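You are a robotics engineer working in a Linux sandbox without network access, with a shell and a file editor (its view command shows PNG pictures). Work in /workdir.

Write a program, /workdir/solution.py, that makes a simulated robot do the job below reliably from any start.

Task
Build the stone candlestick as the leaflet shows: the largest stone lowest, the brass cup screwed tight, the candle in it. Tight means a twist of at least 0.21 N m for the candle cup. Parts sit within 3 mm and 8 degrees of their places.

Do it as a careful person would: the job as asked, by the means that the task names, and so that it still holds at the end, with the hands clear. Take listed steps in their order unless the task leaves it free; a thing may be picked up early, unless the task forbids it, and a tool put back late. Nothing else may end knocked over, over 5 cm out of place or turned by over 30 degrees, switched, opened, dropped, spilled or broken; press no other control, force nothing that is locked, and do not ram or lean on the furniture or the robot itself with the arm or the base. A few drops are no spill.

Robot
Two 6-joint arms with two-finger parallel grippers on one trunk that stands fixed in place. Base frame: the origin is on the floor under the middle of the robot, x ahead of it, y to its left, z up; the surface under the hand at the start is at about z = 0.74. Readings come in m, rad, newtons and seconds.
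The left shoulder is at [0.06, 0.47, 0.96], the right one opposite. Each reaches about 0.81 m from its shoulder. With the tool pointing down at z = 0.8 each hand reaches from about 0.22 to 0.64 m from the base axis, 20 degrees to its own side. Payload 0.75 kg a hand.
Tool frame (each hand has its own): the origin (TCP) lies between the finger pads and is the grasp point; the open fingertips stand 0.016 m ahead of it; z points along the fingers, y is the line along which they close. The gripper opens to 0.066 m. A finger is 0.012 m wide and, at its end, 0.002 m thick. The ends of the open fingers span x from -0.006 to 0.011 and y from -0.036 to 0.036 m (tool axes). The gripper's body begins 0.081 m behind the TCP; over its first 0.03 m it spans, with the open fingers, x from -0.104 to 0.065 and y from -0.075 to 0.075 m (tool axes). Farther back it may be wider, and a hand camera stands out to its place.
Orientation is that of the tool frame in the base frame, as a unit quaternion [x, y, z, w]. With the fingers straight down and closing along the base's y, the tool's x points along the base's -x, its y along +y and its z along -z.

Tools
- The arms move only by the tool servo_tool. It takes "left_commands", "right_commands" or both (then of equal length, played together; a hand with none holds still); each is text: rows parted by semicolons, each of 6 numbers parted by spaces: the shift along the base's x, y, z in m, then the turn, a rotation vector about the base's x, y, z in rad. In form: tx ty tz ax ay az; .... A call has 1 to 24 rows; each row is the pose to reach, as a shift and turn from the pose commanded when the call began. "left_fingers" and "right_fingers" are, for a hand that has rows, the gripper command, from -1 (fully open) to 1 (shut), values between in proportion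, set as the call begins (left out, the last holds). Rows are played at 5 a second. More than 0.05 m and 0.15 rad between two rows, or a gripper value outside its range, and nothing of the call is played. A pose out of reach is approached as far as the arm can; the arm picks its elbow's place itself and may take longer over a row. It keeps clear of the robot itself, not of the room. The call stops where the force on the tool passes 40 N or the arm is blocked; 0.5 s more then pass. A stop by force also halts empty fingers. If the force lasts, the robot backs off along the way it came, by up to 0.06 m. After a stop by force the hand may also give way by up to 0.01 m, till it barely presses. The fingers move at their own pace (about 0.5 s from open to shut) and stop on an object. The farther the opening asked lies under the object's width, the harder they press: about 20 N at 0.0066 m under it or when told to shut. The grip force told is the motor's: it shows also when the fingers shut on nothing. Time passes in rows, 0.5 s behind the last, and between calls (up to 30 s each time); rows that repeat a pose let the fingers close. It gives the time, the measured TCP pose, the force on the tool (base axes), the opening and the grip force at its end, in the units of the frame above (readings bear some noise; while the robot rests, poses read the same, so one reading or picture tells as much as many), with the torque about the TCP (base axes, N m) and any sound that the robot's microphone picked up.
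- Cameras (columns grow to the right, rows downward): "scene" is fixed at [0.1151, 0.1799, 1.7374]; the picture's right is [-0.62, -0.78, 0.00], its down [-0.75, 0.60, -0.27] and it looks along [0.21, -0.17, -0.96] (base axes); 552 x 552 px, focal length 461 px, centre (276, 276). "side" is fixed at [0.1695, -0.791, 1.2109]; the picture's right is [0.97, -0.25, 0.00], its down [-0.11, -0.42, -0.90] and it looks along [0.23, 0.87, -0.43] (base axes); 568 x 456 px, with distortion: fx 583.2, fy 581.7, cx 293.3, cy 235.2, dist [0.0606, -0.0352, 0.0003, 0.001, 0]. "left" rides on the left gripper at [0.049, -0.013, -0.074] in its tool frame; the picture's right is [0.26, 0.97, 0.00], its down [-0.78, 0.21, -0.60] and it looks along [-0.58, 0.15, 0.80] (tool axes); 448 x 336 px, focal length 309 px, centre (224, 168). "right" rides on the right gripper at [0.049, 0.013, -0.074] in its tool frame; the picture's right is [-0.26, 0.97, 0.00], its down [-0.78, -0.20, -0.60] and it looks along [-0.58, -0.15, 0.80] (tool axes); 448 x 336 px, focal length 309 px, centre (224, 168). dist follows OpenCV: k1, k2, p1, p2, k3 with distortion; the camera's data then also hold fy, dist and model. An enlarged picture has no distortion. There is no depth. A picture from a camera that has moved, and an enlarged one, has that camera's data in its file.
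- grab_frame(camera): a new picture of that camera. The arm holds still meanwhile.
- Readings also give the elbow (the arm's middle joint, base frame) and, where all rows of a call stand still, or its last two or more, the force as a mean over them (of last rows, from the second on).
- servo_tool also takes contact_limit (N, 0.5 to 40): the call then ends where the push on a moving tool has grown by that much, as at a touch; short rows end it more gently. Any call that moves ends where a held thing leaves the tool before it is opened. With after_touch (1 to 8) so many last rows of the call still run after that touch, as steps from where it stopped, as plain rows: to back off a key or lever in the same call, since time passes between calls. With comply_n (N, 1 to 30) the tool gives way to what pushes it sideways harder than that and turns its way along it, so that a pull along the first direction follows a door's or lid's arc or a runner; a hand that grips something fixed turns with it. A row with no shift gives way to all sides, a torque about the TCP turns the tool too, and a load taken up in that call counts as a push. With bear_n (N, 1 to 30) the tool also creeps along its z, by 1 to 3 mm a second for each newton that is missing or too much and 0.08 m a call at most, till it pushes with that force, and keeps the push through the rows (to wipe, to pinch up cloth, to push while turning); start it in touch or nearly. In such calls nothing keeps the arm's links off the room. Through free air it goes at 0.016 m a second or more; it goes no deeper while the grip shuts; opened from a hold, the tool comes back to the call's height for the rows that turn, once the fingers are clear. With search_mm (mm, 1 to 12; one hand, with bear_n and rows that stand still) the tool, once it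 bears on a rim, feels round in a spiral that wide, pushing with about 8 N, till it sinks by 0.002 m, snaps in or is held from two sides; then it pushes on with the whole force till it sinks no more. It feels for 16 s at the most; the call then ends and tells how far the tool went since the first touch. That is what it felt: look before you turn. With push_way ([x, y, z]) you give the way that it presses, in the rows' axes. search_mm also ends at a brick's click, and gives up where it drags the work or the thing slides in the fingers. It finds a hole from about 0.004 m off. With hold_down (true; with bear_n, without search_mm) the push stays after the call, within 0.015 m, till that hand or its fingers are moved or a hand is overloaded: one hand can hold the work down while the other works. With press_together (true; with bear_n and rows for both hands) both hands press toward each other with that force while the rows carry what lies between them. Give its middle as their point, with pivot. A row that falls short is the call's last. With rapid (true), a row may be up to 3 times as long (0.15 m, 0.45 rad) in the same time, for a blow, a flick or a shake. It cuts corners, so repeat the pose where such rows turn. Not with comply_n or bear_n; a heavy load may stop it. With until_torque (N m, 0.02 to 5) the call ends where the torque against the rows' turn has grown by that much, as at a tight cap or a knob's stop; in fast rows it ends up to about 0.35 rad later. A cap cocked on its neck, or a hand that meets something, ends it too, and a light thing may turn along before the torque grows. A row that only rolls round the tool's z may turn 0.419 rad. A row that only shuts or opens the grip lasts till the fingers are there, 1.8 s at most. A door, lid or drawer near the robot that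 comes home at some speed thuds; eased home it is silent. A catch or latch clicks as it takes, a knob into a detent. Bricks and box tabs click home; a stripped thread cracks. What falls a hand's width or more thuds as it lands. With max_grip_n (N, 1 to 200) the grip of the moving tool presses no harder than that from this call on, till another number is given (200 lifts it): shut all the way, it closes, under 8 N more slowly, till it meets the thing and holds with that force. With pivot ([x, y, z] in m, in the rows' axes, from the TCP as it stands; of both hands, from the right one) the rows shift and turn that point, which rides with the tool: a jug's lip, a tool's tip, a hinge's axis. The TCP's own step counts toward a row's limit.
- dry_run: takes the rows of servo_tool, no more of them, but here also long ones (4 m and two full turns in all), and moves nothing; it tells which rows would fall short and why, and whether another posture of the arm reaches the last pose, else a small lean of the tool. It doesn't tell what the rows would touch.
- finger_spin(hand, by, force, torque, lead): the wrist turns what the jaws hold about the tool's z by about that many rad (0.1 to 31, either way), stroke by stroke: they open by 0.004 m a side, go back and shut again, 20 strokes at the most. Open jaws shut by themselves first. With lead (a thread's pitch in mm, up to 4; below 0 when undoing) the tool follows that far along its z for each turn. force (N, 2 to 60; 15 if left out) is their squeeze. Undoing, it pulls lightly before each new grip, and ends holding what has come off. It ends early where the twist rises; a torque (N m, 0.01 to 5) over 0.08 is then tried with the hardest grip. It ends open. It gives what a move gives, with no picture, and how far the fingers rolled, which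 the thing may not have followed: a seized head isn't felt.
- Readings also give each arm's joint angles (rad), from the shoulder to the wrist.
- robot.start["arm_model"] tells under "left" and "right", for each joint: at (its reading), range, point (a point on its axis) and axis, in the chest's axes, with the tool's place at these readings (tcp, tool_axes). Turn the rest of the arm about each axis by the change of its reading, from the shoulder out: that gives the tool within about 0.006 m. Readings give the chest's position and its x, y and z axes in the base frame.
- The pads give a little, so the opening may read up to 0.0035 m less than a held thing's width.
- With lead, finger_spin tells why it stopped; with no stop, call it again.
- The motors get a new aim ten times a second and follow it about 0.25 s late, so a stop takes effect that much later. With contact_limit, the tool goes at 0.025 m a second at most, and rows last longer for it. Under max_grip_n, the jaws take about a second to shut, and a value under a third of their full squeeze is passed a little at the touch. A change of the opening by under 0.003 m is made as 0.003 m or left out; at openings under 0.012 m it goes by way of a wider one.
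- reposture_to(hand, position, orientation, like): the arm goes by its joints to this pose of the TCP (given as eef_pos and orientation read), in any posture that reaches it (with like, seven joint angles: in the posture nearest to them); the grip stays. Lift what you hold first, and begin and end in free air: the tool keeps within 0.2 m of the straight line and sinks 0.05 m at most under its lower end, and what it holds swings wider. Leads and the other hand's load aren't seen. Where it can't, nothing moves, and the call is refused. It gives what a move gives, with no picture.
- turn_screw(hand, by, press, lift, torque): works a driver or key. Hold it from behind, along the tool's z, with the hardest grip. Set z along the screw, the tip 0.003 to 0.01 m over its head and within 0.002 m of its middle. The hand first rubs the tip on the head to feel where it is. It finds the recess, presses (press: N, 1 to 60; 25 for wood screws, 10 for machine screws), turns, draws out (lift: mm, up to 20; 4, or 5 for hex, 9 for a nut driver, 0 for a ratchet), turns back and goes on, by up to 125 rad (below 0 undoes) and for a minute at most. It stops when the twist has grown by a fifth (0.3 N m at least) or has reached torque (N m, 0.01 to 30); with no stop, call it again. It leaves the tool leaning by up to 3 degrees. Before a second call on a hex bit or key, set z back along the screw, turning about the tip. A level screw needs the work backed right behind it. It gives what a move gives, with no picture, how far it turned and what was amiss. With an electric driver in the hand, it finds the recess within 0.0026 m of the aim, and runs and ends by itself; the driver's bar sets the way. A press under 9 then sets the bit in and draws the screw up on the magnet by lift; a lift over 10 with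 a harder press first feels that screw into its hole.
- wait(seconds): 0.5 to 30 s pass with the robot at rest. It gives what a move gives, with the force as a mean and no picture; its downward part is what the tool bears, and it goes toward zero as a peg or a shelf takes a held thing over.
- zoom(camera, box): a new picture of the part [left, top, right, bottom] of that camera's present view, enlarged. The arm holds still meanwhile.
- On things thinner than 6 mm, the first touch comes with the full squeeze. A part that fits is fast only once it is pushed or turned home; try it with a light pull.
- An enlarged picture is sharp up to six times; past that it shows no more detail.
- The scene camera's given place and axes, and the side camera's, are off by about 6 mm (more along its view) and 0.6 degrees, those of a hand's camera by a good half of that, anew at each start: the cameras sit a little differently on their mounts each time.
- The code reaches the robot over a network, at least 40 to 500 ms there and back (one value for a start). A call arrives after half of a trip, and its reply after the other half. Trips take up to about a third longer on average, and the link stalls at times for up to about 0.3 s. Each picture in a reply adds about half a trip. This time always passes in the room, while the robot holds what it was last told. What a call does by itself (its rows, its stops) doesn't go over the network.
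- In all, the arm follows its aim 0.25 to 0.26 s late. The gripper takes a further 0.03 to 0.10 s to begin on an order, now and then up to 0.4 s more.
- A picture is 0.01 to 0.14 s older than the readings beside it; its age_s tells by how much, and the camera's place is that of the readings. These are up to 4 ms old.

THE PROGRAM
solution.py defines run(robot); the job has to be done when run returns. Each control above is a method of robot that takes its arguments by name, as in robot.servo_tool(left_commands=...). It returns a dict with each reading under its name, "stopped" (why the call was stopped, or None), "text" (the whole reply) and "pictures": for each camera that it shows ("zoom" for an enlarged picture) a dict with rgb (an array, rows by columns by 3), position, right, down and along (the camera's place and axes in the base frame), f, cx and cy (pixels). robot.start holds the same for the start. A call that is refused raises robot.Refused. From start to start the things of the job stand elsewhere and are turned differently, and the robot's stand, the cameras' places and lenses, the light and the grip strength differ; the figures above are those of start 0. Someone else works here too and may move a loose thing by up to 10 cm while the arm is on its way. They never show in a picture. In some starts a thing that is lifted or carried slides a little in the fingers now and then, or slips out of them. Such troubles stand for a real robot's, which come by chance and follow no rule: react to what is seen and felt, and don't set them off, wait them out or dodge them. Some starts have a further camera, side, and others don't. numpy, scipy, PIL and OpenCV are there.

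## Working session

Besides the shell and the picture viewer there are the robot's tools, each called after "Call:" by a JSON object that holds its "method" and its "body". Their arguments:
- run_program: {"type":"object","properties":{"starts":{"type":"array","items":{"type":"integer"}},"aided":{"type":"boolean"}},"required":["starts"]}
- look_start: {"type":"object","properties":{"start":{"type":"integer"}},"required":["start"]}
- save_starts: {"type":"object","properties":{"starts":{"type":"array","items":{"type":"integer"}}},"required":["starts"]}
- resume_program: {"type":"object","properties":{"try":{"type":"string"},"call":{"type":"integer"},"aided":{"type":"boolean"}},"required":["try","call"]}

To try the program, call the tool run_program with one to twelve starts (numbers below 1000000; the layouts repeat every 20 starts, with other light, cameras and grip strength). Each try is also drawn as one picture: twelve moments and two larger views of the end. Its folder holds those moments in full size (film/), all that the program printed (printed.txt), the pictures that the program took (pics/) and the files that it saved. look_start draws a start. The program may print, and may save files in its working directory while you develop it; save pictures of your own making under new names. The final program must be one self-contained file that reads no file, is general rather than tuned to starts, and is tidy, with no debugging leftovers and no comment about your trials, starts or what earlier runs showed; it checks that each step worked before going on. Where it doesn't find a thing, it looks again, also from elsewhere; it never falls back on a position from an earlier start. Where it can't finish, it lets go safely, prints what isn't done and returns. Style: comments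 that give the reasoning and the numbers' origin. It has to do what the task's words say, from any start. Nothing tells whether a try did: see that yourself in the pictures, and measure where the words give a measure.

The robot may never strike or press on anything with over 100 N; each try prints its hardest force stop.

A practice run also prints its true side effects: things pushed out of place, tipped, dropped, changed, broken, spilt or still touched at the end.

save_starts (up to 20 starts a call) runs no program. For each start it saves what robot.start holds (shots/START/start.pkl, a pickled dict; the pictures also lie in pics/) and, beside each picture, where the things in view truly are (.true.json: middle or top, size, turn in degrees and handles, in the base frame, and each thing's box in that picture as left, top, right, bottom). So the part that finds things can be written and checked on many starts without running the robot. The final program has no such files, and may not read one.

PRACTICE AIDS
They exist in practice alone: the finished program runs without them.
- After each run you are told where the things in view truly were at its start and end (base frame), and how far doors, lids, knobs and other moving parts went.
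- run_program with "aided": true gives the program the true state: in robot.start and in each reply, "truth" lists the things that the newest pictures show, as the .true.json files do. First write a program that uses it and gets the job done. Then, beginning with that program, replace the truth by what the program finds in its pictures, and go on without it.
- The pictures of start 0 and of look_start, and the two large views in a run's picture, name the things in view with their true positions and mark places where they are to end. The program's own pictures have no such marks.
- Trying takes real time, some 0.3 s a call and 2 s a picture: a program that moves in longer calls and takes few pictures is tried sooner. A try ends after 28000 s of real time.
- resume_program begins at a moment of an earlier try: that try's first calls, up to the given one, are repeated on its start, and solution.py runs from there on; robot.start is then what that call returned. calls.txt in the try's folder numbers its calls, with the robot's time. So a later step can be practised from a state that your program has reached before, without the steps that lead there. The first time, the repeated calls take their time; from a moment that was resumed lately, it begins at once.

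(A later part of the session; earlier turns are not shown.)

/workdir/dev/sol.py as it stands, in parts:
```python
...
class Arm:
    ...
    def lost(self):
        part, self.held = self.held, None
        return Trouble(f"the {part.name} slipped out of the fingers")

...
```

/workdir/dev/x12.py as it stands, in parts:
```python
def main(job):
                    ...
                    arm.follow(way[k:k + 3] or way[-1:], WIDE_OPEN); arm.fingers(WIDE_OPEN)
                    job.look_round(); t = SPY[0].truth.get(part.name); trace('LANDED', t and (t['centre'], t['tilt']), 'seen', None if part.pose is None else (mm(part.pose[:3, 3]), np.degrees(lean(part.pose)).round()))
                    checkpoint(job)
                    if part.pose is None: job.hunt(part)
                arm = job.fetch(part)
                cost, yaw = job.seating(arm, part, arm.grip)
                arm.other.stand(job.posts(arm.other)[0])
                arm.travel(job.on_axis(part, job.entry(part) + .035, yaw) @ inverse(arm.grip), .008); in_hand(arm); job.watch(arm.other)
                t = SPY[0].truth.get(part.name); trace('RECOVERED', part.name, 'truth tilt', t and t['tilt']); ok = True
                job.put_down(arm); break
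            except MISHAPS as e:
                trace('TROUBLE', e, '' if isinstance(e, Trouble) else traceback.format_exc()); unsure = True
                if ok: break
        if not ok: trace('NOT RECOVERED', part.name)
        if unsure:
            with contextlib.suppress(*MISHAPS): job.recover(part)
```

```bash
cd /workdir; for f in runs/030_*/trace.txt; do echo "-- ${f:9:7}"; grep -E "==|DROP|LANDED|RECOVERED|TROUBLE" $f | sed 's/TROUBLE the/T/; s/ of the fingers//; s/truth tilt/tilt/' | cut -c1-125 | awk '{printf "%s%s", ($2=="==" ? "\n" : " ; "), $0}' | cut -c1-520; echo; done
```

```text
-- start20

136 == candle ; 165 DROP from [479.1 -262.7 915.2] ; 176 LANDED ([0.467, -0.26, 0.798], 0) seen (array([479.2, -254.1, 798. ]), np.float64(179.0)) ; 282 TROUBLE no hand can take the candle where it lies  ; 319 TROUBLE no hand can take the candle where it lies  ; 382 RECOVERED candle tilt 1
392 == cup ; 415 DROP from [431.8 -199.7 892.4] ; 426 LANDED ([0.418, -0.199, 0.757], 0) seen (array([432. , -200.1, 757. ]), np.float64(0.0)) ; 453 RECOVERED cup tilt 0
461 == drip dish ; 481 DROP from [451.6 -228.5 859.3] ; 492 LANDED ([0.438, -0.228, 0.75], 13) seen None ; 531 RECOVERED drip dish tilt 0
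544 == collar ; 577 DROP from [408.4 -158.5 890. ] ; 590 LANDED ([0.395, -0.157, 0.745], 0) seen (array([408.9, -154.6, 745. ]), np.float64(0.0)) ; 621 RECOVERED collar tilt 1

-- start21
 ; 45 T grey stone is not where it was
183 == candle ; 209 DROP from [435.6 -73.3 961.5] ; 220 LANDED ([0.429, -0.131, 0.758], 89) seen (array([433.2, -129.4, 758.1]), np.float64(90.0)) ; 233 T right hand met something on its way  ; 257 TROUBLE no hand can take the candle where it lies  ; 283 T right hand met something on its way  ; 312 T right hand met something on its way  ; 346 T candle slipped out  ; 346 NOT RECOVERED candle
361 == cup ; 386 DROP from [424.9 -102. 907.3] ; 398 LANDED ([0.357, -0.125, 0.757], 180) seen (array([363.7, -122.4, 757.1]), np.float64(179.0)) ; 417 T cup is not where it was  ; 451 T cup is not where it was  ; 488 T cup is not where it was  ; 524 T cup is not where it was  ; 557 T cup is not where it was  ; 557 NOT RECOVERED cup
570 == drip dish ; 592 DROP from [424.7 -48. 903.2] ; 603 LANDED ([0.419, -0.05, 0.772], 0) seen (array([426. , -47.9, 781.5]), np.float64(160.0)) ; 623 T drip dish is not where it was  ; 648 T drip dish is not where it was  ; 680 T drip dish is not where it was  ; 712 T drip dish is not where it was  ; 746 T drip dish is not where it was  ; 746 NOT RECOVERED drip dish
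759 == collar ; 786 DROP from [423.9 -113.8 844.9] ; 798 LANDED ([0.418, -0.115, 0.753], 0) seen (array([421.1, -113.6, 753. ]), np.float64(0.0)) ; 826 RECOVERED collar tilt 0

-- start22

160 == candle ; 186 DROP from [448.8 -159.2 932.1] ; 197 LANDED ([0.609, -0.193, 0.75], 91) seen (array([596.1, -188.1, 752.7]), np.float64(86.0)) ; 229 RECOVERED candle tilt 0
238 == cup ; 260 DROP from [389.3 -184.2 871.7] ; 271 LANDED ([0.4, -0.189, 0.765], 0) seen (array([388.1, -187. , 765. ]), np.float64(0.0)) ; 298 RECOVERED cup tilt 1
308 == drip dish ; 329 T drip dish is not where it was  ; 350 T drip dish is not where it was  ; 394 DROP from [446.4 -131.1 843.1] ; 406 LANDED ([0.458, -0.143, 0.752], 0) seen (array([448.5, -132.1, 763.6]), np.float64(155.0)) ; 426 T drip dish is not where it was  ; 467 RECOVERED drip dish tilt 0
477 == collar ; 501 DROP from [389.3 -72.8 906.1] ; 512 LANDED ([0.398, -0.076, 0.773], 0) seen (array([388.4, -69.5, 773. ]), np.float64(0.0)) ; 543 RECOVERED collar tilt 1

-- start23
 ; 79 T left camera's pictures of the plinth do not agree
132 == candle ; 156 DROP from [433.2 -152.8 965.6] ; 167 LANDED ([0.559, -0.116, 0.75], 89) seen (array([564.2, -118.9, 750.5]), np.float64(89.0)) ; 233 TROUBLE cannot convert float NaN to integer Traceback (most recent call last): ; 352 TROUBLE no hand can take the candle where it lies  ; 376 TROUBLE no hand can take the candle where it lies  ; 398 TROUBLE no hand can take the candle where it lies  ; 422 TROUBLE no hand can take the candle where it lies  ; 422 NOT RECOVERED candle
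435 == cup ; 458 DROP from [388.2 -156.4 904.8] ; 469 LANDED ([0.397, -0.428, 0.755], 90) seen (array([396.8, -426.1, 754.2]), np.float64(91.0)) ; 482 T right hand met something on its way  ; 509 T right hand met something on its way  ; 536 T right hand met something on its way  ; 563 T right hand met something on its way  ; 590 T right hand met something on its way  ; 590 NOT RECOVERED cup
604 == drip dish ; 634 DROP from [466.7 -156.7 852.4] ; 646 LANDED ([0.461, -0.169, 0.755], 28) seen (array([460.2, -164.8, 750.7]), np.float64(166.0)) ; 678 RECOVERED drip dish tilt 1
688 == collar ; 708 DROP from [366.1 -197.6 857.3] ; 719 LANDED ([0.369, -0.187, 0.749], 20) seen (array([365.4, -184.3, 745. ]), np.float64(0.0)) ; 751 RECOVERED collar tilt 1

-- start24

100 == candle ; 128 DROP from [489.6 -244. 925.6] ; 139 LANDED ([0.547, -0.211, 0.75], 91) seen (array([546. , -218.7, 750.2]), np.float64(90.0)) ; 239 TROUBLE no hand can take the candle where it lies  ; 331 RECOVERED candle tilt 0
340 == cup ; 368 DROP from [439. -264.8 886.6] ; 379 LANDED ([0.44, -0.255, 0.757], 0) seen (array([433.8, -265.7, 757.6]), np.float64(104.0)) ; 396 T cup is not where it was  ; 438 RECOVERED cup tilt 0
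448 == drip dish ; 468 DROP from [464.1 -171.8 891.5] ; 479 LANDED ([0.481, -0.131, 0.744], 180) seen (array([481.1, -139.6, 745.7]), np.float64(177.0)) ; 503 T drip dish is not where it was  ; 527 TROUBLE no hand can take the drip dish where it lies  ; 551 TROUBLE no hand can take the drip dish where it lies  ; 684 TROUBLE no hand can take the drip dish where it lies  ; 711 T drip dish is not where it was  ; 711 NOT RECOVERED drip dish
726 == collar ; 749 DROP from [441.9 -173.6 891.6] ; 760 LANDED ([0.438, -0.121, 0.753], 44) seen None ; 782 T right hand met something on its way  ; 812 T collar is not where it was  ; 842 T collar is not where it was  ; 870 T collar is not where it was  ; 898 T collar is not where it was  ; 898 NOT RECOVERED collar

-- start25
 ; 52 T tan stone slipped out
160 == candle ; 184 DROP from [416.2 -188.4 911.2] ; 195 LANDED ([0.49, -0.068, 0.75], 90) seen (array([469.9, -45.1, 787.3]), np.float64(161.0)) ; 246 T right hand met something on its way  ; 318 T right hand met something on its way  ; 426 TROUBLE no hand can take the candle where it lies  ; 521 RECOVERED candle tilt 177
530 == cup ; 560 DROP from [381.6 -204.6 857.6] ; 571 LANDED ([0.385, -0.21, 0.765], 0) seen (array([383. , -208.7, 765. ]), np.float64(0.0)) ; 597 RECOVERED cup tilt 23
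606 == drip dish ; 635 T right hand met something on its way  ; 678 T right hand met something on its way  ; 718 T drip dish is not where it was  ; 753 DROP from [426.1 -157.6 859.1] ; 764 LANDED ([0.429, -0.161, 0.75], 12) seen (array([425.8, -153.1, 744.5]), np.float64(0.0)) ; 792 RECOVERED drip dish tilt 1
801 == collar ; 829 DROP from [346.9 -102.1 879.6] ; 842 LANDED ([0.308, -0.522, 0.005], 0) seen None ; 873 T collar is not to be found  ; 912 T collar is not to be found  ; 951 T collar is not to be found  ; 991 T collar is not to be found  ; 1032 T collar is not to be found  ; 1032 NOT RECOVERED collar

-- start26

134 == candle ; 159 DROP from [482.6 -202.5 941. ] ; 170 LANDED ([0.471, -0.206, 0.79], 0) seen (array([484.7, -200.3, 790. ]), np.float64(0.0)) ; 198 RECOVERED candle tilt 0
208 == cup ; 228 DROP from [417. -263.1 870. ] ; 239 LANDED ([0.403, -0.267, 0.765], 0) seen (array([414.4, -269. , 765. ]), np.float64(0.0)) ; 268 RECOVERED cup tilt 0
277 == drip dish ; 299 DROP from [476.2 -234.5 858.7] ; 310 LANDED ([0.461, -0.241, 0.75], 14) seen (array([476.8, -234.2, 754.5]), np.float64(157.0)) ; 329 T drip dish is not where it was  ; 386 RECOVERED drip dish tilt 1
394 == collar ; 416 DROP from [419.6 -123.5 900.1] ; 428 LANDED ([0.406, -0.126, 0.745], 0) seen (array([419.4, -122. , 745. ]), np.float64(0.0)) ; 460 RECOVERED collar tilt 1

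-- start27

133 == candle ; 158 DROP from [448.2 -52.2 967.9] ; 169 LANDED ([0.449, -0.049, 0.79], 0) seen (array([448.2, -48.3, 790. ]), np.float64(0.0)) ; 196 RECOVERED candle tilt 1
206 == cup ; 227 DROP from [434.7 -85.2 889.1] ; 238 LANDED ([0.496, -0.066, 0.755], 90) seen (array([495.5, -65.2, 754.6]), np.float64(92.0)) ; 367 RECOVERED cup tilt 1
380 == drip dish ; 400 DROP from [474.7 -83.9 858.4] ; 411 LANDED ([0.474, -0.08, 0.751], 15) seen (array([471.4, -78.4, 754. ]), np.float64(159.0)) ; 424 T drip dish is not where it was  ; 476 RECOVERED drip dish tilt 1
487 == collar ; 509 DROP from [413. -52.8 886.5] ; 521 LANDED ([0.412, -0.05, 0.773], 0) seen (array([412.9, -52.7, 773. ]), np.float64(0.0)) ; 551 RECOVERED collar tilt 1

-- start28
 ; 103 T plinth was moved while the arm was gauged
149 == candle ; 173 DROP from [455.3 -131.3 974.7] ; 184 LANDED ([0.454, -0.114, 0.79], 0) seen (array([456.7, -125.5, 790. ]), np.float64(0.0)) ; 211 RECOVERED candle tilt 0
220 == cup ; 240 DROP from [430.7 -123.2 923. ] ; 251 LANDED ([0.527, -0.166, 0.755], 90) seen (array([530.5, -179.7, 754. ]), np.float64(88.0)) ; 298 T cup is not where it was  ; 321 T cup is not where it was  ; 402 RECOVERED cup tilt 0
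410 == drip dish ; 431 DROP from [440.5 -113.4 912.2] ; 443 LANDED ([0.531, -0.147, 0.744], 0) seen (array([532.8, -159.4, 744.5]), np.float64(0.0)) ; 473 RECOVERED drip dish tilt 1
483 == collar ; 504 DROP from [394.9 -238.2 856.9] ; 515 LANDED ([0.393, -0.183, 0.745], 180) seen (array([395.4, -195.6, 745. ]), np.float64(0.0)) ; 542 RECOVERED collar tilt 179

-- start29

199 == candle ; 223 DROP from [463.7 -183.9 901.1] ; 234 LANDED ([0.499, -0.251, 0.758], 91) seen (array([501.1, -237.4, 758.3]), np.float64(90.0)) ; 272 T fingers do not get round the candle  ; 308 T right hand met something on its way  ; 342 T right hand met something on its way  ; 369 T right hand met something on its way  ; 404 T right hand met something on its way  ; 404 NOT RECOVERED candle
418 == cup ; 438 T cup slipped out  ; 475 DROP from [374.5 -119.4 895.2] ; 486 LANDED ([0.37, -0.132, 0.765], 0) seen (array([374.1, -118.4, 765. ]), np.float64(0.0)) ; 515 RECOVERED cup tilt 1
525 == drip dish ; 540 T drip dish is not where it was  ; 566 T drip dish is not where it was  ; 592 T drip dish is not where it was  ; 633 DROP from [403.2 -81.3 889.4] ; 646 LANDED ([0.444, -0.124, 0.751], 165) seen (array([446.4, -108. , 751.3]), np.float64(165.0)) ; 762 TROUBLE no hand can take the drip dish where it lies  ; 844 T drip dish is not where it was  ; 844 NOT RECOVERED drip dish
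856 == collar ; 895 T left hand did not get where it was sent  ; 924 T collar is not where it was  ; 962 T collar is not to be found  ; 997 T collar is not to be found  ; 1032 T collar is not to be found  ; 1032 NOT RECOVERED collar
```

```bash
cd /workdir && wc -l src/*.py && cat dev/build.py
```

```text
   103 src/a_geometry.py
   190 src/b_shapes.py
   297 src/c_vision.py
    27 src/c_vision2_kit.py
   141 src/d0_scene.py
   336 src/d_arm.py
    69 src/e_gauge.py
   153 src/f_hand.py
   614 src/g_job.py
  1930 total
import glob,sys,os,base64
src=''.join(open(f).read() for f in sorted(glob.glob('/workdir/src/*.py')))
open('/workdir/dev/sol.py','w').write(src+'\ndef trace(*a, **k): pass\nkeep=mm=st=checkpoint=step_hook=trace\n')
if len(sys.argv)>1:
    if sys.argv[1]=='final': src=''.join(l for l in src.splitlines(True) if not l.rstrip().endswith('# dev'))
    extra='' if sys.argv[1]=='final' else ''.join('\n\n'+(open(f'/workdir/dev/{a}.py').read() if not a.endswith('.z') else 'RESUME = %r\n'%base64.b64encode(open(a,'rb').read())) for a in sys.argv[1:])
    open('/workdir/solution.py','w').write(src+extra)
print(len(src.splitlines()),'lines')
```

```bash
cd /workdir && cat src/g_job.py
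```

```text
# ------------------------------------------------------------------------------------------------- the job
WOUND = 2.4         # how far the wrist rolls either way in a stroke; its stops are at 3
# Twists in N m.  The task asks for 0.21, and the wrist's own friction reads as up to 0.05 more.  The pads slip at
# 0.3 to 0.5, and from 0.4 on the plinth is apt to turn along.
SNUG, ENOUGH, TIGHT, FIRM = 0.12, 0.26, 0.31, 0.4
ATTEMPTS = 10       # for each part; the cup takes two at least, one to set it on and one to screw it down
# A picture that shows nothing of what is sought in it may also end in an error of arithmetic.
MISHAPS = Trouble, ValueError, IndexError, cv2.error


class Job:
    def __init__(self, robot):
        self.robot, self.scene = robot, Scene(robot)
        self.plinth, self.parts = self.scene.plinth, self.scene.parts
        self.cup, self.candle = self.parts[-2:]
        self.left, self.right = self.arms = [Arm(robot, side, self.scene) for side in ("left", "right")]
        self.left.other, self.right.other = self.right, self.left
        self.gauged = {}                # for each arm, where the plinth stood when it was gauged
        self.tight = False

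    # ---- the stack

    def seat(self, part):
        """The height of a part's foot when it is in place."""
        return TABLE + PLINTH_TOP + sum(lower.rise for lower in self.parts[:self.parts.index(part)])

    def entry(self, part):
        """The height of its foot when it first meets the rod, or the candle's when it meets the cup."""
        return self.seat(self.cup) + 2 * self.cup.half[2] if part is self.candle else TABLE + ROD_TOP

    def on_axis(self, part, foot, yaw=0.0):
        """A part's pose, upright on the rod's axis, with its foot at this height."""
        return frame([*self.plinth.pose[:2, 3], foot + part.half[2]], turn(z=yaw))

    def started(self, part):
        """Whether a part is on the rod, or the candle in the cup, though maybe not yet home."""
        return part.pose is not None and norm(part.pose[:2, 3] - self.plinth.pose[:2, 3]) < 0.005

    def seating(self, arm, part, grip):
        """The cost of putting a part on with this grip, and the best heading for it.  Where the hand has no room
        to follow it all the way, it may slide the last bit by itself; that costs the more, the longer it is."""
        tool, obstacles, gap = inverse(grip), self.scene.obstacles(part), opening(part, grip)
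        straight = arm.bearing(self.plinth.pose[:3, 3]) - heading(tool @ frame(axes=DOWN))
        for short, extra in ((0.002, 0), (0.008, 2), (0.025, 5)):
            feet = self.entry(part) + 0.02, min(self.seat(part) + short, self.entry(part) - 0.005)
            cost, yaw = least((0.5 * abs(yaw - straight) + effort(
                arm, [self.on_axis(part, foot, yaw) @ tool for foot in feet], gap, obstacles), yaw)
                for yaw in straight + np.array([0, -0.4, 0.4, -0.9, 0.9, np.pi]))
            if np.isfinite(cost):
                break
        return cost + extra, yaw

    # ---- watching

    def posts(self, arm):
        """Two places from where an idle arm sees the rod, from the front and from its own side; the nearer one
        first.  At 0.38 m and more its hand stays clear of the other one's over the rod."""
        aim, obstacles, posts = self.plinth.pose[:3, 3] + UP * 0.1, self.scene.obstacles(), []
        for facing in (0.6, 1.85):
            poses = [(abs(pitch - 0.45) + 2 * abs(off) + 0.42 - distance,
                      aimed(arm, aim, distance, turn(z=-arm.outward * (facing + off)) @ turn(y=-pitch) @ DOWN))
                     for pitch in (0.45, 0.3) for off in (0, -0.2, 0.2, -0.45, 0.45) for distance in (0.42, 0.38)]
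            posts.append(least((cost + effort(arm, [pose], WIDE_OPEN, obstacles, 0.02), pose) for cost, pose in poses))
        posts = [pose for cost, pose in posts if np.isfinite(cost)]
        if not posts:
            raise Trouble(f"the {arm.side} hand has no place to watch the rod from")
        return sorted(posts, key=lambda pose: norm(pose[:3, 3] - arm.pose[:3, 3]))

    def stand_by(self, arm, busy):
        """Has an arm wait at a post, or further off if the other one has to reach past that to its work."""
        reach, posts = np.linspace(busy, arm.other.chain.shoulder, 9), self.posts(arm) if arm in self.gauged else []
        posts = [post for post in posts if norm(reach[:, :2] - post[:2, 3]).min() > 0.25]
        if posts:
            arm.stand(posts[0])
        else:
            arm.park()

    def watch(self, watcher):
        """A view of the whole candlestick.  The plinth in it sets the view right, and shows if it was nudged."""
        plinth, worker = self.plinth, watcher.other
        top = ROD_TOP + 0.05 + 0.08 * self.cup.built
        view = watcher.look(carry(plinth.pose, np.vstack([plinth.shape.corners, 0.05 * ring(4) + UP * top])))
        if norm(worker.pose[:2, 3] - plinth.pose[:2, 3]) < 0.1:
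            worker.hide_in(view)
        covers = [carry(worker.pose @ worker.grip if part is worker.held else part.pose, part.skin)
                  for part in self.parts if part is worker.held or self.started(part)]
        fit = Fit(plinth.shape, plinth.pose, [view.without(*covers)], [0.003] * 3 + [0.004, 0.004, 0.05], 0.006)
        trace('  watch', round(fit.match, 2), st(plinth.pose, fit.pose))  # dev
        if fit.match < 0.5:
            keep('plinth', view, fit=fit.pose)  # dev
            raise Trouble("the plinth is not where it was")
        # Up to 3 mm, what a gauged arm sees amiss may be its own error.
        slip = (fit.pose[:3, 3] - plinth.pose[:3, 3]) * [1, 1, 0]
        self.scene.move_plinth(frame(plinth.pose[:3, 3] + slip * (norm(slip) > 0.003), turn(z=heading(fit.pose))))
        view.pose = plinth.pose @ inverse(fit.pose) @ view.pose
        return view

    def close_up(self, watcher):
        """An enlarged view of the other hand's load over the rod's tip or the cup, and set right by that."""
        worker, whole = watcher.other, self.watch(watcher)
        shape, pose = Rod(max(self.plinth.shape.built, ROD_TOP - 0.04), 0.001), self.plinth.pose
        if worker.held is self.candle:
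            shape, pose = self.cup.shape, self.on_axis(self.cup, self.seat(self.cup))
        load, mouth = carry(worker.pose @ worker.grip, worker.held.skin), np.r_[pose[:2, 3], self.entry(worker.held)]
        view = watcher.look(np.vstack([load, mouth - UP * 0.03]))
        view.pose = whole.pose
        worker.hide_in(view)
        fit = Fit(shape, pose, [view.without(load)], [0.001, 0.001] + [0.0001] * 4, 0.0015)
        across = unit(np.cross(UP, mouth - view.eye))
        trace('  tip', round(fit.match, 2), mm((fit.pose - pose)[:3, 3] @ across))  # dev
        if fit.match > 0.4:
            view.pose = shifted(view.pose, across * ((pose - fit.pose)[:3, 3] @ across))
        return view

    def sight(self, arm):
        """By how much a held part's foot is not where its own hand's camera and the arm's reading have it.  The
        other hand's camera measures that from two sides, with the rod in the same pictures."""
        part, views, foot = arm.held, [], -UP * arm.held.half[2]
        for post in self.posts(arm.other):
            arm.other.stand(post)
            views.append(self.close_up(arm.other))
            keep('side', views[-1], part=part.name, fit=arm.pose @ arm.grip)  # dev
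            views[-1].pose = inverse(arm.pose) @ views[-1].pose
        in_hand(arm)
        fit = Fit(part.shape, arm.grip, views, [0.0015] * 3 + [0.008] * 3, 0.004, PLAY / 2)
        error = carry(arm.pose @ fit.pose, foot) - carry(arm.pose @ arm.grip, foot)
        trace('  sight', np.round(fit.matches, 2), 'error', mm(error), st(arm.grip, fit.pose), 'foot', mm(carry(arm.pose @ fit.pose, foot) - self.plinth.pose[:3, 3] - UP * (self.entry(part) - TABLE)), 'lean', np.degrees(lean(arm.pose @ fit.pose)).round(1))  # dev
        if fit.match < 0.65 and isinstance(part.shape, Stone):      # held as it is thought to be, one has about 0.9
            raise Trouble(f"the {part.name} does not sit in the fingers as it seems to")
        return error * (fit.match > 0.5)

    def on_rod(self, part, watcher):
        """Whether a part is seen on the rod's axis.  If it is as low and as level as the task wants, with a third
        of the allowance to spare, it counts as built."""
        view, best = self.watch(watcher), None
        wood, seat = wood_tone(view), self.seat(part)
        yaws = [heading(part.pose)] if self.started(part) else []
        yaws += list(np.arange(8) * np.pi / 4) if isinstance(part.shape, Stone) else [0.0]
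        tilt = 0.02 if isinstance(part.shape, Stone) else 0.006
        for foot, yaw in itertools.product(np.arange(seat, self.entry(part), 0.004), yaws):
            fit = part.rate(Fit(part.shape, self.on_axis(part, foot, yaw), [view],
                                [0.0004, 0.0004, 0.002, tilt, tilt, 0.2], 0.003, PLAY / 2), view, wood)
            if best is None or fit.match + fit.merit > best.match + best.merit:
                best = fit
            if best.merit > 0.7:
                break
        proud = best.pose[2, 3] - part.half[2] - seat
        trace('  on rod', part.name, round(best.match, 2), round(best.merit, 2), st(self.on_axis(part, seat, yaws[0]), best.pose))  # dev
        keep('placed', view, part=part.name, fit=best.pose)  # dev
        if best.match + best.merit < 0.82:
            return False
        part.pose = best.pose
        part.built = proud < 0.002 and lean(best.pose) < 0.095 and (self.tight or part is not self.cup)
        if part.built:
            self.plinth.shape.built = min(seat + part.rise - TABLE, ROD_TOP)
        return True

    # ---- fetching

    def best_hold(self, part, onward=True):
        """The cost, arm and grip for taking a part; with onward, one that also puts it on is much preferred."""
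        obstacles, seatings, best = self.scene.obstacles(part), {}, None
        for (cost, slant, grip), arm in itertools.product(holds(part), self.arms):
            if best and cost > best[0]:
                break
            tool, gap = part.pose @ inverse(grip), opening(part, grip)
            if arm.strain(tool) >= 1:
                continue
            # Beside a board's edge the fingertips may have to stay higher, but they must reach the part's waist.
            tool = shifted(tool, UP * above_ground(arm, tool, gap))
            grip = inverse(tool) @ part.pose
            cost += 200 * max(0.007 - bite(part, grip), 0)
            cost += effort(arm, [shifted(tool, UP * height) for height in (0, 0.02, 0.04)], gap, obstacles)
            if np.isfinite(cost) and bite(part, grip) > -0.001:
                if onward and (arm, slant) not in seatings:
                    seatings[arm, slant] = min(self.seating(arm, part, grip)[0], 10)
                twist = abs(wrap(heading(tool @ frame(axes=DOWN)) - arm.bearing(tool[:3, 3])))
                best = least(filter(None, [best, (cost + 0.1 * twist + seatings.get((arm, slant), 0), arm, grip)]))
        return best

    def pick(self, part, onward=True):
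        """Takes a part from where it lies and returns the arm that holds it."""
        hold = self.best_hold(part, onward)
        arm = hold[1] if hold else min(self.arms, key=lambda each: norm(each.chain.shoulder - part.pose[:3, 3]))
        for _ in range(5):
            if arm not in self.gauged:
                self.gauge(arm)
            self.stand_by(arm.other, part.pose[:3, 3])
            examine(arm, part)
            hold = self.best_hold(part, onward)
            if hold is None:
                self.rake(arm, part)
            elif hold[1] is not arm:
                arm = hold[1]
            else:
                trace(' take', part.name, arm.side, 'cost', round(hold[0], 2), 'slant', np.degrees(lean(inverse(hold[2]) @ frame(axes=DOWN))).round())  # dev
                grasp(arm, part, hold[2])
                # Pegs and the candle's ring hold a part for the first 20 mm, so those go slowly and straight up.
                arm.rise(0.03, 0.004)
                in_hand(arm)
                return arm
        raise Trouble(f"no hand can take the {part.name} where it lies")

    def rakings(self, arm, part, shift):
        """The ways to shift a part with the fingertips behind it: a cost, their gap, and the first and last pose.
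        Side by side they lead it best; shut, they can push it sideways where there is no room for that."""
        obstacles, skin, way = self.scene.obstacles(part), carry(part.pose, part.skin), unit(shift)
        edge = part.pose[:3, 3] + way * ((skin - part.pose[:3, 3]) @ way).min()
        hands = [(np.arctan2(*facing * way[1::-1]), 1.1 * part.half[1], 0) for facing in (1, -1)]
        hands += [(arm.bearing(edge) + off, 0.004, 2) for off in (0, -0.5, 0.5)]
        for (yaw, gap, cost), pitch, behind in itertools.product(hands, (0, 0.3, 0.6, -0.3), (0.011, 0.02, 0.03)):
            axes = turn(z=yaw) @ turn(y=-pitch) @ DOWN
            tips = np.linspace(edge - behind * way, edge + shift, 8)
            tips[:, 2] = self.scene.floor(tips).max() + 0.005
            start, end = (frame(place - axes @ Fingers.tip.mean(0), axes) for place in tips[[0, -1]])
            if tips[0, 2] < part.pose[2, 3] + 0.005:
                cost += effort(arm, [start, shifted(start, UP * 0.03)], gap, np.vstack([obstacles, skin]))
                yield cost + effort(arm, [end], gap, obstacles) + 20 * behind, gap, start, end

    def rake(self, arm, part):
        """Draws a part that no hand can take 45 mm over free ground, to where it is easier to take."""
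        scene, lying, skin, choices = self.scene, part.pose, carry(part.pose, part.skin), []
        taken = grown(scene.taken(part) | ~scene.ground, 0.003) & ~grown(scene.footprint(part), 0.006)
        for shift in 0.045 * ring(16):
            if (cells_within(np.vstack([skin, skin + shift])) & taken).any():
                continue
            cost, *stroke = least(self.rakings(arm, part, shift)) or [np.inf]
            if np.isfinite(cost):
                # It had best end on level ground, in easy reach, and not have to climb a board's edge.
                floors = scene.floor(GRID[cells_within(skin + shift)])
                part.pose = part.resting(lying[:3, 3] + shift, floors.max())
                cost += (300 * floors.std() + 100 * max(floors.max() - skin[:, 2].min(), 0) + scene.random.random() / 3
                         + 10 * abs(norm(part.pose[:2, 3] - arm.chain.shoulder[:2]) - 0.45)
                         + min((self.best_hold(part, onward=False) or [6])[0], 6))
                choices.append((cost, *stroke, part.pose))
                part.pose = lying
        if not choices:
            raise Trouble(f"no hand can take the {part.name} where it lies")
        cost, gap, start, end, goal = least(choices)
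        trace(' rake', part.name, round(cost, 1), mm((goal - lying)[:3, 3]), 'gap', mm(gap))  # dev
< truncated lines 243-318 >
...misses it."""
        plinth, obstacles, choices = self.plinth, self.scene.obstacles(self.plinth, *cleared), []
        place = plinth.pose[:3, 3] + UP * max(0.065, plinth.shape.built + 0.022)
        shift = np.r_[spot - place[:2], 0]
        for arm, pitch, off in itertools.product(self.arms, (0.6, 0.7, 0.8), (0, -0.4, 0.4, -0.8, 0.8)):
            tool = frame(place, turn(z=arm.bearing(place) + off) @ turn(y=-pitch) @ DOWN)
            back = -0.06 * unit(tool[:3, 2] * [1, 1, 0]) + UP * 0.02
            poses = [shifted(tool, by) for by in (back, 0, shift, shift + back)]
            cost = effort(arm, [*poses[1:3], shifted(tool, shift / 2)], 0.03, obstacles) + pitch + abs(off)
            if min(arm.room(pose, WIDE_OPEN, obstacles) for pose in poses[::3]) > 0.005:
                choices.append((cost, arm, poses))
        return least(choices) or [np.inf]

    def good_spot(self):
        """Where the plinth should be drawn to, the strip that it sweeps on its way there, and the stones in that;
        None if it had best stay.

        The cup is spun with the tool upright, which an arm can do to 0.56 m from its shoulder; the other parts
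        go on with the hand slanted, to 0.66 m.  The cup and the other fittings lie on the right.
        """
        plinth, scene, here = self.plinth, self.scene, self.plinth.pose[:2, 3]
        near, far = (norm(GRID - arm.chain.shoulder[:2]) for arm in (self.right, self.left))
        costs = (np.maximum(near - 0.535, 0) / 0.02) ** 2 + (np.maximum(far - 0.6, 0) / 0.05) ** 2
        loose = [part for part in self.parts if not part.built and part.pose is not None]
        prints, walls = [scene.footprint(part) for part in loose], grown(scene.boards | ~scene.ground, 0.006)
        corners = carry(plinth.pose, plinth.shape.corners * 1.06)
        walls &= ~grown(cells_within(corners), 0.008)
        # A move has to be worth its trouble, the more so with stones on the rod.
        worth, choices = costs[cell_of(here)] - (4 if self.parts[0].built else 1), []
        for spot in GRID[::5, ::5][((costs < min(worth, 6)) & (norm(GRID - here) > 0.02))[::5, ::5]]:
            moved = corners + np.r_[spot - here, 0]
            strip = cells_within(np.vstack([corners, moved]))
            if spot[0] > 0.33 and not (strip & walls).any():
                strip = grown(strip, 0.008) | grown(cells_within(moved), 0.025)
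                blocking = [part for part, cells in zip(loose, prints) if (cells & strip).any()]
                cost = costs[cell_of(spot)] + 3 * norm(spot - here) + 0.7 * len(blocking)
                if cost < worth and all(isinstance(part.shape, Stone) for part in blocking):
                    choices.append((cost, spot, strip, blocking))
        return next((choice[1:] for choice in sorted(choices, key=lambda choice: choice[0])
                     if np.isfinite(self.towing(choice[1], *choice[3])[0])), None)

    def slide(self, spot):
        """Draws the plinth along the table to a spot."""
        plinth, (cost, arm, (before, start, end, after)) = self.plinth, self.towing(spot)
        trace('slide', arm.side, round(cost, 2), mm(plinth.pose[:2, 3]), mm(spot))  # dev
        if arm not in self.gauged:
            self.gauge(arm)
            return
        arm.other.park()
        arm.travel(before, gap=WIDE_OPEN)
        view = arm.look()
        fit = Fit(plinth.shape, plinth.pose, [view], plinth.doubt(0.003, 0.003), 0.005)
        trace(' rod', round(fit.match, 2), st(plinth.pose, fit.pose))  # dev
        keep('rod', view, fit=fit.pose)  # dev
        if fit.match < 0.4:
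            raise Trouble("the plinth is not where it was")
        arm.steer(start, 0.002, stride=0.008)
        arm.fingers(0.0)
        trace(' gap', mm(arm.gap))  # dev
        held = 0.003 < arm.gap < 0.012
        if held:
            arm.steer(end, 0.005, 2, stride=0.005)
        arm.fingers(WIDE_OPEN)
        arm.steer(shifted(arm.pose, (after - end)[:3, 3]), 0.008)
        self.scene.move_plinth(shifted(plinth.pose, (end - start)[:3, 3] * held))
        self.look_round()

    def prepare(self):
        """Has the plinth within reach of both arms, and both gauged on it where it now stands."""
        # With more than two stones on, the rod can only be held so high up that the plinth would tip.
        for _ in range(0 if self.parts[2].built else 10):
            move = self.good_spot()
            if move is None:
                break
            spot, strip, blocking = move
            trace('spot', mm(spot), [part.name for part in blocking])  # dev
            if blocking:
                self.put_down(self.pick(blocking[0], onward=False), strip)
            else:
                self.slide(spot)
        for arm in self.arms:
            if arm not in self.gauged or (norm(self.gauged[arm][:3, 3] - self.plinth.pose[:3, 3]) > 0.03
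                                          and not self.parts[0].built):
                self.gauge(arm)

    def look_round(self):
        """Parks the arms and finds everything anew."""
        for arm in self.arms:
            arm.park()
        look = self.scene.tiles()
        if not self.scene.find_plinth(look):
            self.hunt(self.plinth)
        self.scene.survey(look, self.left.held or self.right.held)
        trace('survey', mm(self.plinth.pose[:2, 3]) if self.plinth.pose is not None else '', 'missing', [part.name for part in [self.plinth] + self.parts if part.pose is None])  # dev

    # ---- building

    def start_on(self, arm, aside):
        """One try at getting the held part onto the rod's tip, or the candle into the cup's mouth."""
        part, entry, foot = arm.held, self.entry(arm.held), -UP * arm.held.half[2]
        cost, yaw = self.seating(arm, part, arm.grip)
        if not np.isfinite(cost):
            raise Trouble(f"the {part.name} has turned too far in the fingers")

        def tool(height):
            return self.on_axis(part, entry + height, yaw) @ inverse(arm.grip)

        def off():
            return carry(in_hand(arm), foot) + error - [*self.plinth.pose[:2, 3], entry]

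        if norm(step_between(arm.pose, tool(0))[[0, 1, 5]] * [1, 1, 0.1]) > 0.02:
            arm.travel(tool(0.035), 0.008)
            in_hand(arm)
        arm.land(tool(0.016), carry(arm.grip, foot), 0.003, 2)
        error = self.sight(arm)
        # The chamfers of the rod and the hole forgive 1.3 mm; the look after landing shows if the part has slid.
        for _ in range(3):
            arm.land(shifted(tool(0.005), aside - error), carry(arm.grip, foot), 0.0006, 8)
            here = off()
            if norm((here - aside)[:2]) < 0.0009:
                break
        trace('  over', mm(here))  # dev
        # Going 7 mm too far is a push of 5 N if the hole is missed; more would wrench the part round.
        arm.sink(here[2] + 0.007, 0.001)
        here = off()
        trace('  started', mm(here), 'hand', mm(arm.pose[2, 3]))  # dev
        if here[2] < -0.002 and norm(here[:2]) < 0.006:
            return True
        trace('  missed')  # dev
        keep('side', self.watch(arm.other), part=part.name, fit=arm.pose @ arm.grip)  # dev
        arm.rise(0.02, 0.006)
        return False

    def lower(self, arm):
        """Leads a part down to its place, or as near as the hand has room."""
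        part, obstacles = arm.held, self.scene.obstacles(arm.held)

        def way():
            depths = np.arange((arm.pose @ arm.grip)[2, 3] - part.half[2] - self.seat(part), 0, -0.002)
            return next((depth for depth in depths if arm.room(
                shifted(arm.pose, -UP * depth), opening(part, arm.grip), obstacles) > 0.001), 0.0)

        arm.sink(way() + 0.002, 0.004)
        # If it binds on the way, the arm is left pressing.  It is wiggled for as long as that helps.
        left = np.inf
        for _ in range(4):
            in_hand(arm)
            before, left = left, way()
            trace('  lower', mm(left), 'of', mm((arm.pose @ arm.grip)[2, 3] - part.half[2] - self.seat(part)))  # dev
            if left < 0.003 or left > before - 0.002:
                return
            arm.wiggle(0.002)

    def stroke(self, arm):
        """Turns the held cup on by one roll of the wrist, and tells what twist that has reached."""
        # The axis has to be the commanded one, so that no other joint is asked to move.
        roll = np.r_[0, 0, 0, arm.relax()[:3, 2]]
        for _ in range(2):
            reply = arm.servo(np.outer(np.linspace(0, WOUND - 0.1, 18)[1:], roll), until_torque=SNUG)
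            trace('   roll', np.round(arm.chain.angles(arm.reading)[5], 2), 'at', mm(arm.pose[:3, 3] - self.plinth.pose[:3, 3]), 'lean', np.degrees(lean(arm.pose @ frame(axes=DOWN))).round(1), 'T', round(-arm.reading[:3, 2] @ reply[arm.side + '_ft_torque'], 2), 'gap', mm(arm.gap))  # dev
            if reply["stopped"]:
                break
        else:
            return 0.0
        # That stop overshoots and then draws back, which loosens the cup again.  So the rest goes in short steps,
        # for as long as the twist rises.  A reading is unsure by 0.03, so the two highest are averaged.
        twists = [0.0]
        while max(twists) < FIRM and len(twists) - np.argmax(twists) < 12 and arm.chain.angles(arm.reading)[5] < 2.9:
            reply = arm.servo(np.outer((0.012, 0.025), roll))
            twists.append(-arm.reading[:3, 2] @ reply[arm.side + "_ft_torque"])
        trace('  twists', np.round(twists, 2))  # dev
        return np.mean(sorted(twists)[-2:])

    def screw(self):
        """Turns the cup down until it is tight.  It is taken afresh for each stroke, within 1 mm of the wrist's
        axis: turned off centre, it would rock the plinth and make it walk."""
        cup, twists = self.cup, []
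        for _ in range(12):
            tools = [(arm, frame(cup.pose[:3, 3] + UP * (cup.hold + PAD[2]),
                                 turn(z=arm.bearing(cup.pose[:3, 3]) + WOUND) @ DOWN)) for arm in self.arms]
            arm, tool = min(tools, key=lambda each: each[0].strain(each[1]))
            if arm.strain(tool) >= 1:
                raise Trouble("no hand reaches the cup to turn it")
            arm.other.stand(self.posts(arm.other)[0])
            grasp(arm, cup, inverse(tool) @ cup.pose, 0.001)
            try:
                twists.append(self.stroke(arm))
            finally:
                release(arm)
            cup.pose = frame(cup.pose[:3, 3])
            # A weak grip slips early; then a twist with less to spare will do if it is met three times.
            self.tight = max(twists) > TIGHT or sum(twist > ENOUGH for twist in twists) >= 3
            if self.tight:
                break
        return arm

    def put_on(self, part):
        """Takes a part to its place, lets go, and looks whether it is there."""
        if not self.started(part):
            self.prepare()
            arm = self.fetch(part)
            arm.other.stand(self.posts(arm.other)[0])
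            if not any(self.start_on(arm, aside) for aside in np.vstack([np.zeros((2, 3)), 0.001 * ring(4)])):
                raise Trouble(f"the {part.name} does not go on")
        elif part is self.cup:
            arm = self.screw()
        else:
            hold = self.best_hold(part)
            if hold is None:
                raise Trouble(f"no hand can take the {part.name} where it has stuck")
            _, arm, grip = hold
            arm.other.stand(self.posts(arm.other)[0])
            grasp(arm, part, grip)
        try:
            if part is not self.cup:
                self.lower(arm)
        finally:
            release(arm, self.entry(part))
        if not self.on_rod(part, arm.other):
            raise Trouble(f"the {part.name} is not on the rod")

    def hunt(self, part):
        """Looks for a thing with the hands' cameras, over the whole table, beginning in its middle."""
        for y, x in itertools.product((-0.14, 0.14, -0.42, 0.42), (0.33, 0.53)):
            arm = self.left if y > 0 else self.right
            arm.other.park()
            for pose in viewpoints(arm, np.array([x, y, TABLE]), 1, (0.36, 0.44), 0.5, TABLE + 0.25, heading):
                arm.stand(pose)
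                look = Look([arm.look()])
                keep('hunt', look.views[0])  # dev
                if part is self.plinth and self.scene.find_plinth(look, loose=True):
                    return
                fit = part is not self.plinth and part.find(look, WORK_AREA)
                if fit:
                    part.place(fit.pose)
                    return
        raise Trouble(f"the {part.name} is not to be found")

    def recover(self, part):
        """After a trouble: the hands free and out of the way, and everything found anew."""
        for arm in self.arms:
            if not arm.held and arm.gap < 0.015:        # they may have shut on the rod
                arm.fingers(0.03)
        self.look_round()
        for arm in self.arms:
            if arm.held:
                self.put_down(arm)
                return
        if part.handled and self.right in self.gauged:
            self.right.stand(self.posts(self.right)[0])
            self.on_rod(part, self.right)

    def build(self):
        """Puts the parts on in turn.  Whatever goes wrong, the hands are cleared and the part is begun anew."""
        unsure = True
        unsure = self.plinth.pose is None  # dev
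        for part in self.parts:
            if part.built: continue  # dev
            trace('==', part.name)  # dev
            for _ in range(ATTEMPTS):
                try:
                    if unsure:
                        self.recover(part)
                    unsure = False
                    checkpoint(self)  # dev
                    if part.pose is None:
                        self.hunt(part)
                    if not part.built:
                        self.put_on(part)
                except MISHAPS as mishap:
                    print(f"At the {part.name}: {mishap}.")
                    trace('TROUBLE', mishap, '' if isinstance(mishap, Trouble) else traceback.format_exc())  # dev
                    unsure = True
                if part.built:
                    break
            else:
                return

    def withdraw(self):
        """Leaves nothing in the hands, and takes them away."""
        for arm in self.arms:
            with contextlib.suppress(*MISHAPS):
                if arm.held:
                    self.put_down(arm)
            with contextlib.suppress(*MISHAPS):
                arm.park()
                if arm.held:        # no good place was found, so it is set down beside the work
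                    arm.sink(carry(arm.pose @ arm.grip, arm.held.skin)[:, 2].min() - TABLE - 0.005, 0.005)
                    release(arm)


def run(robot):
    job = Job(robot)
    job.build()
    job.withdraw()
    undone = [part.name for part in job.parts if not part.built]
    print(f"Not done: {', '.join(undone)}." if undone else "The candlestick is built.")
```

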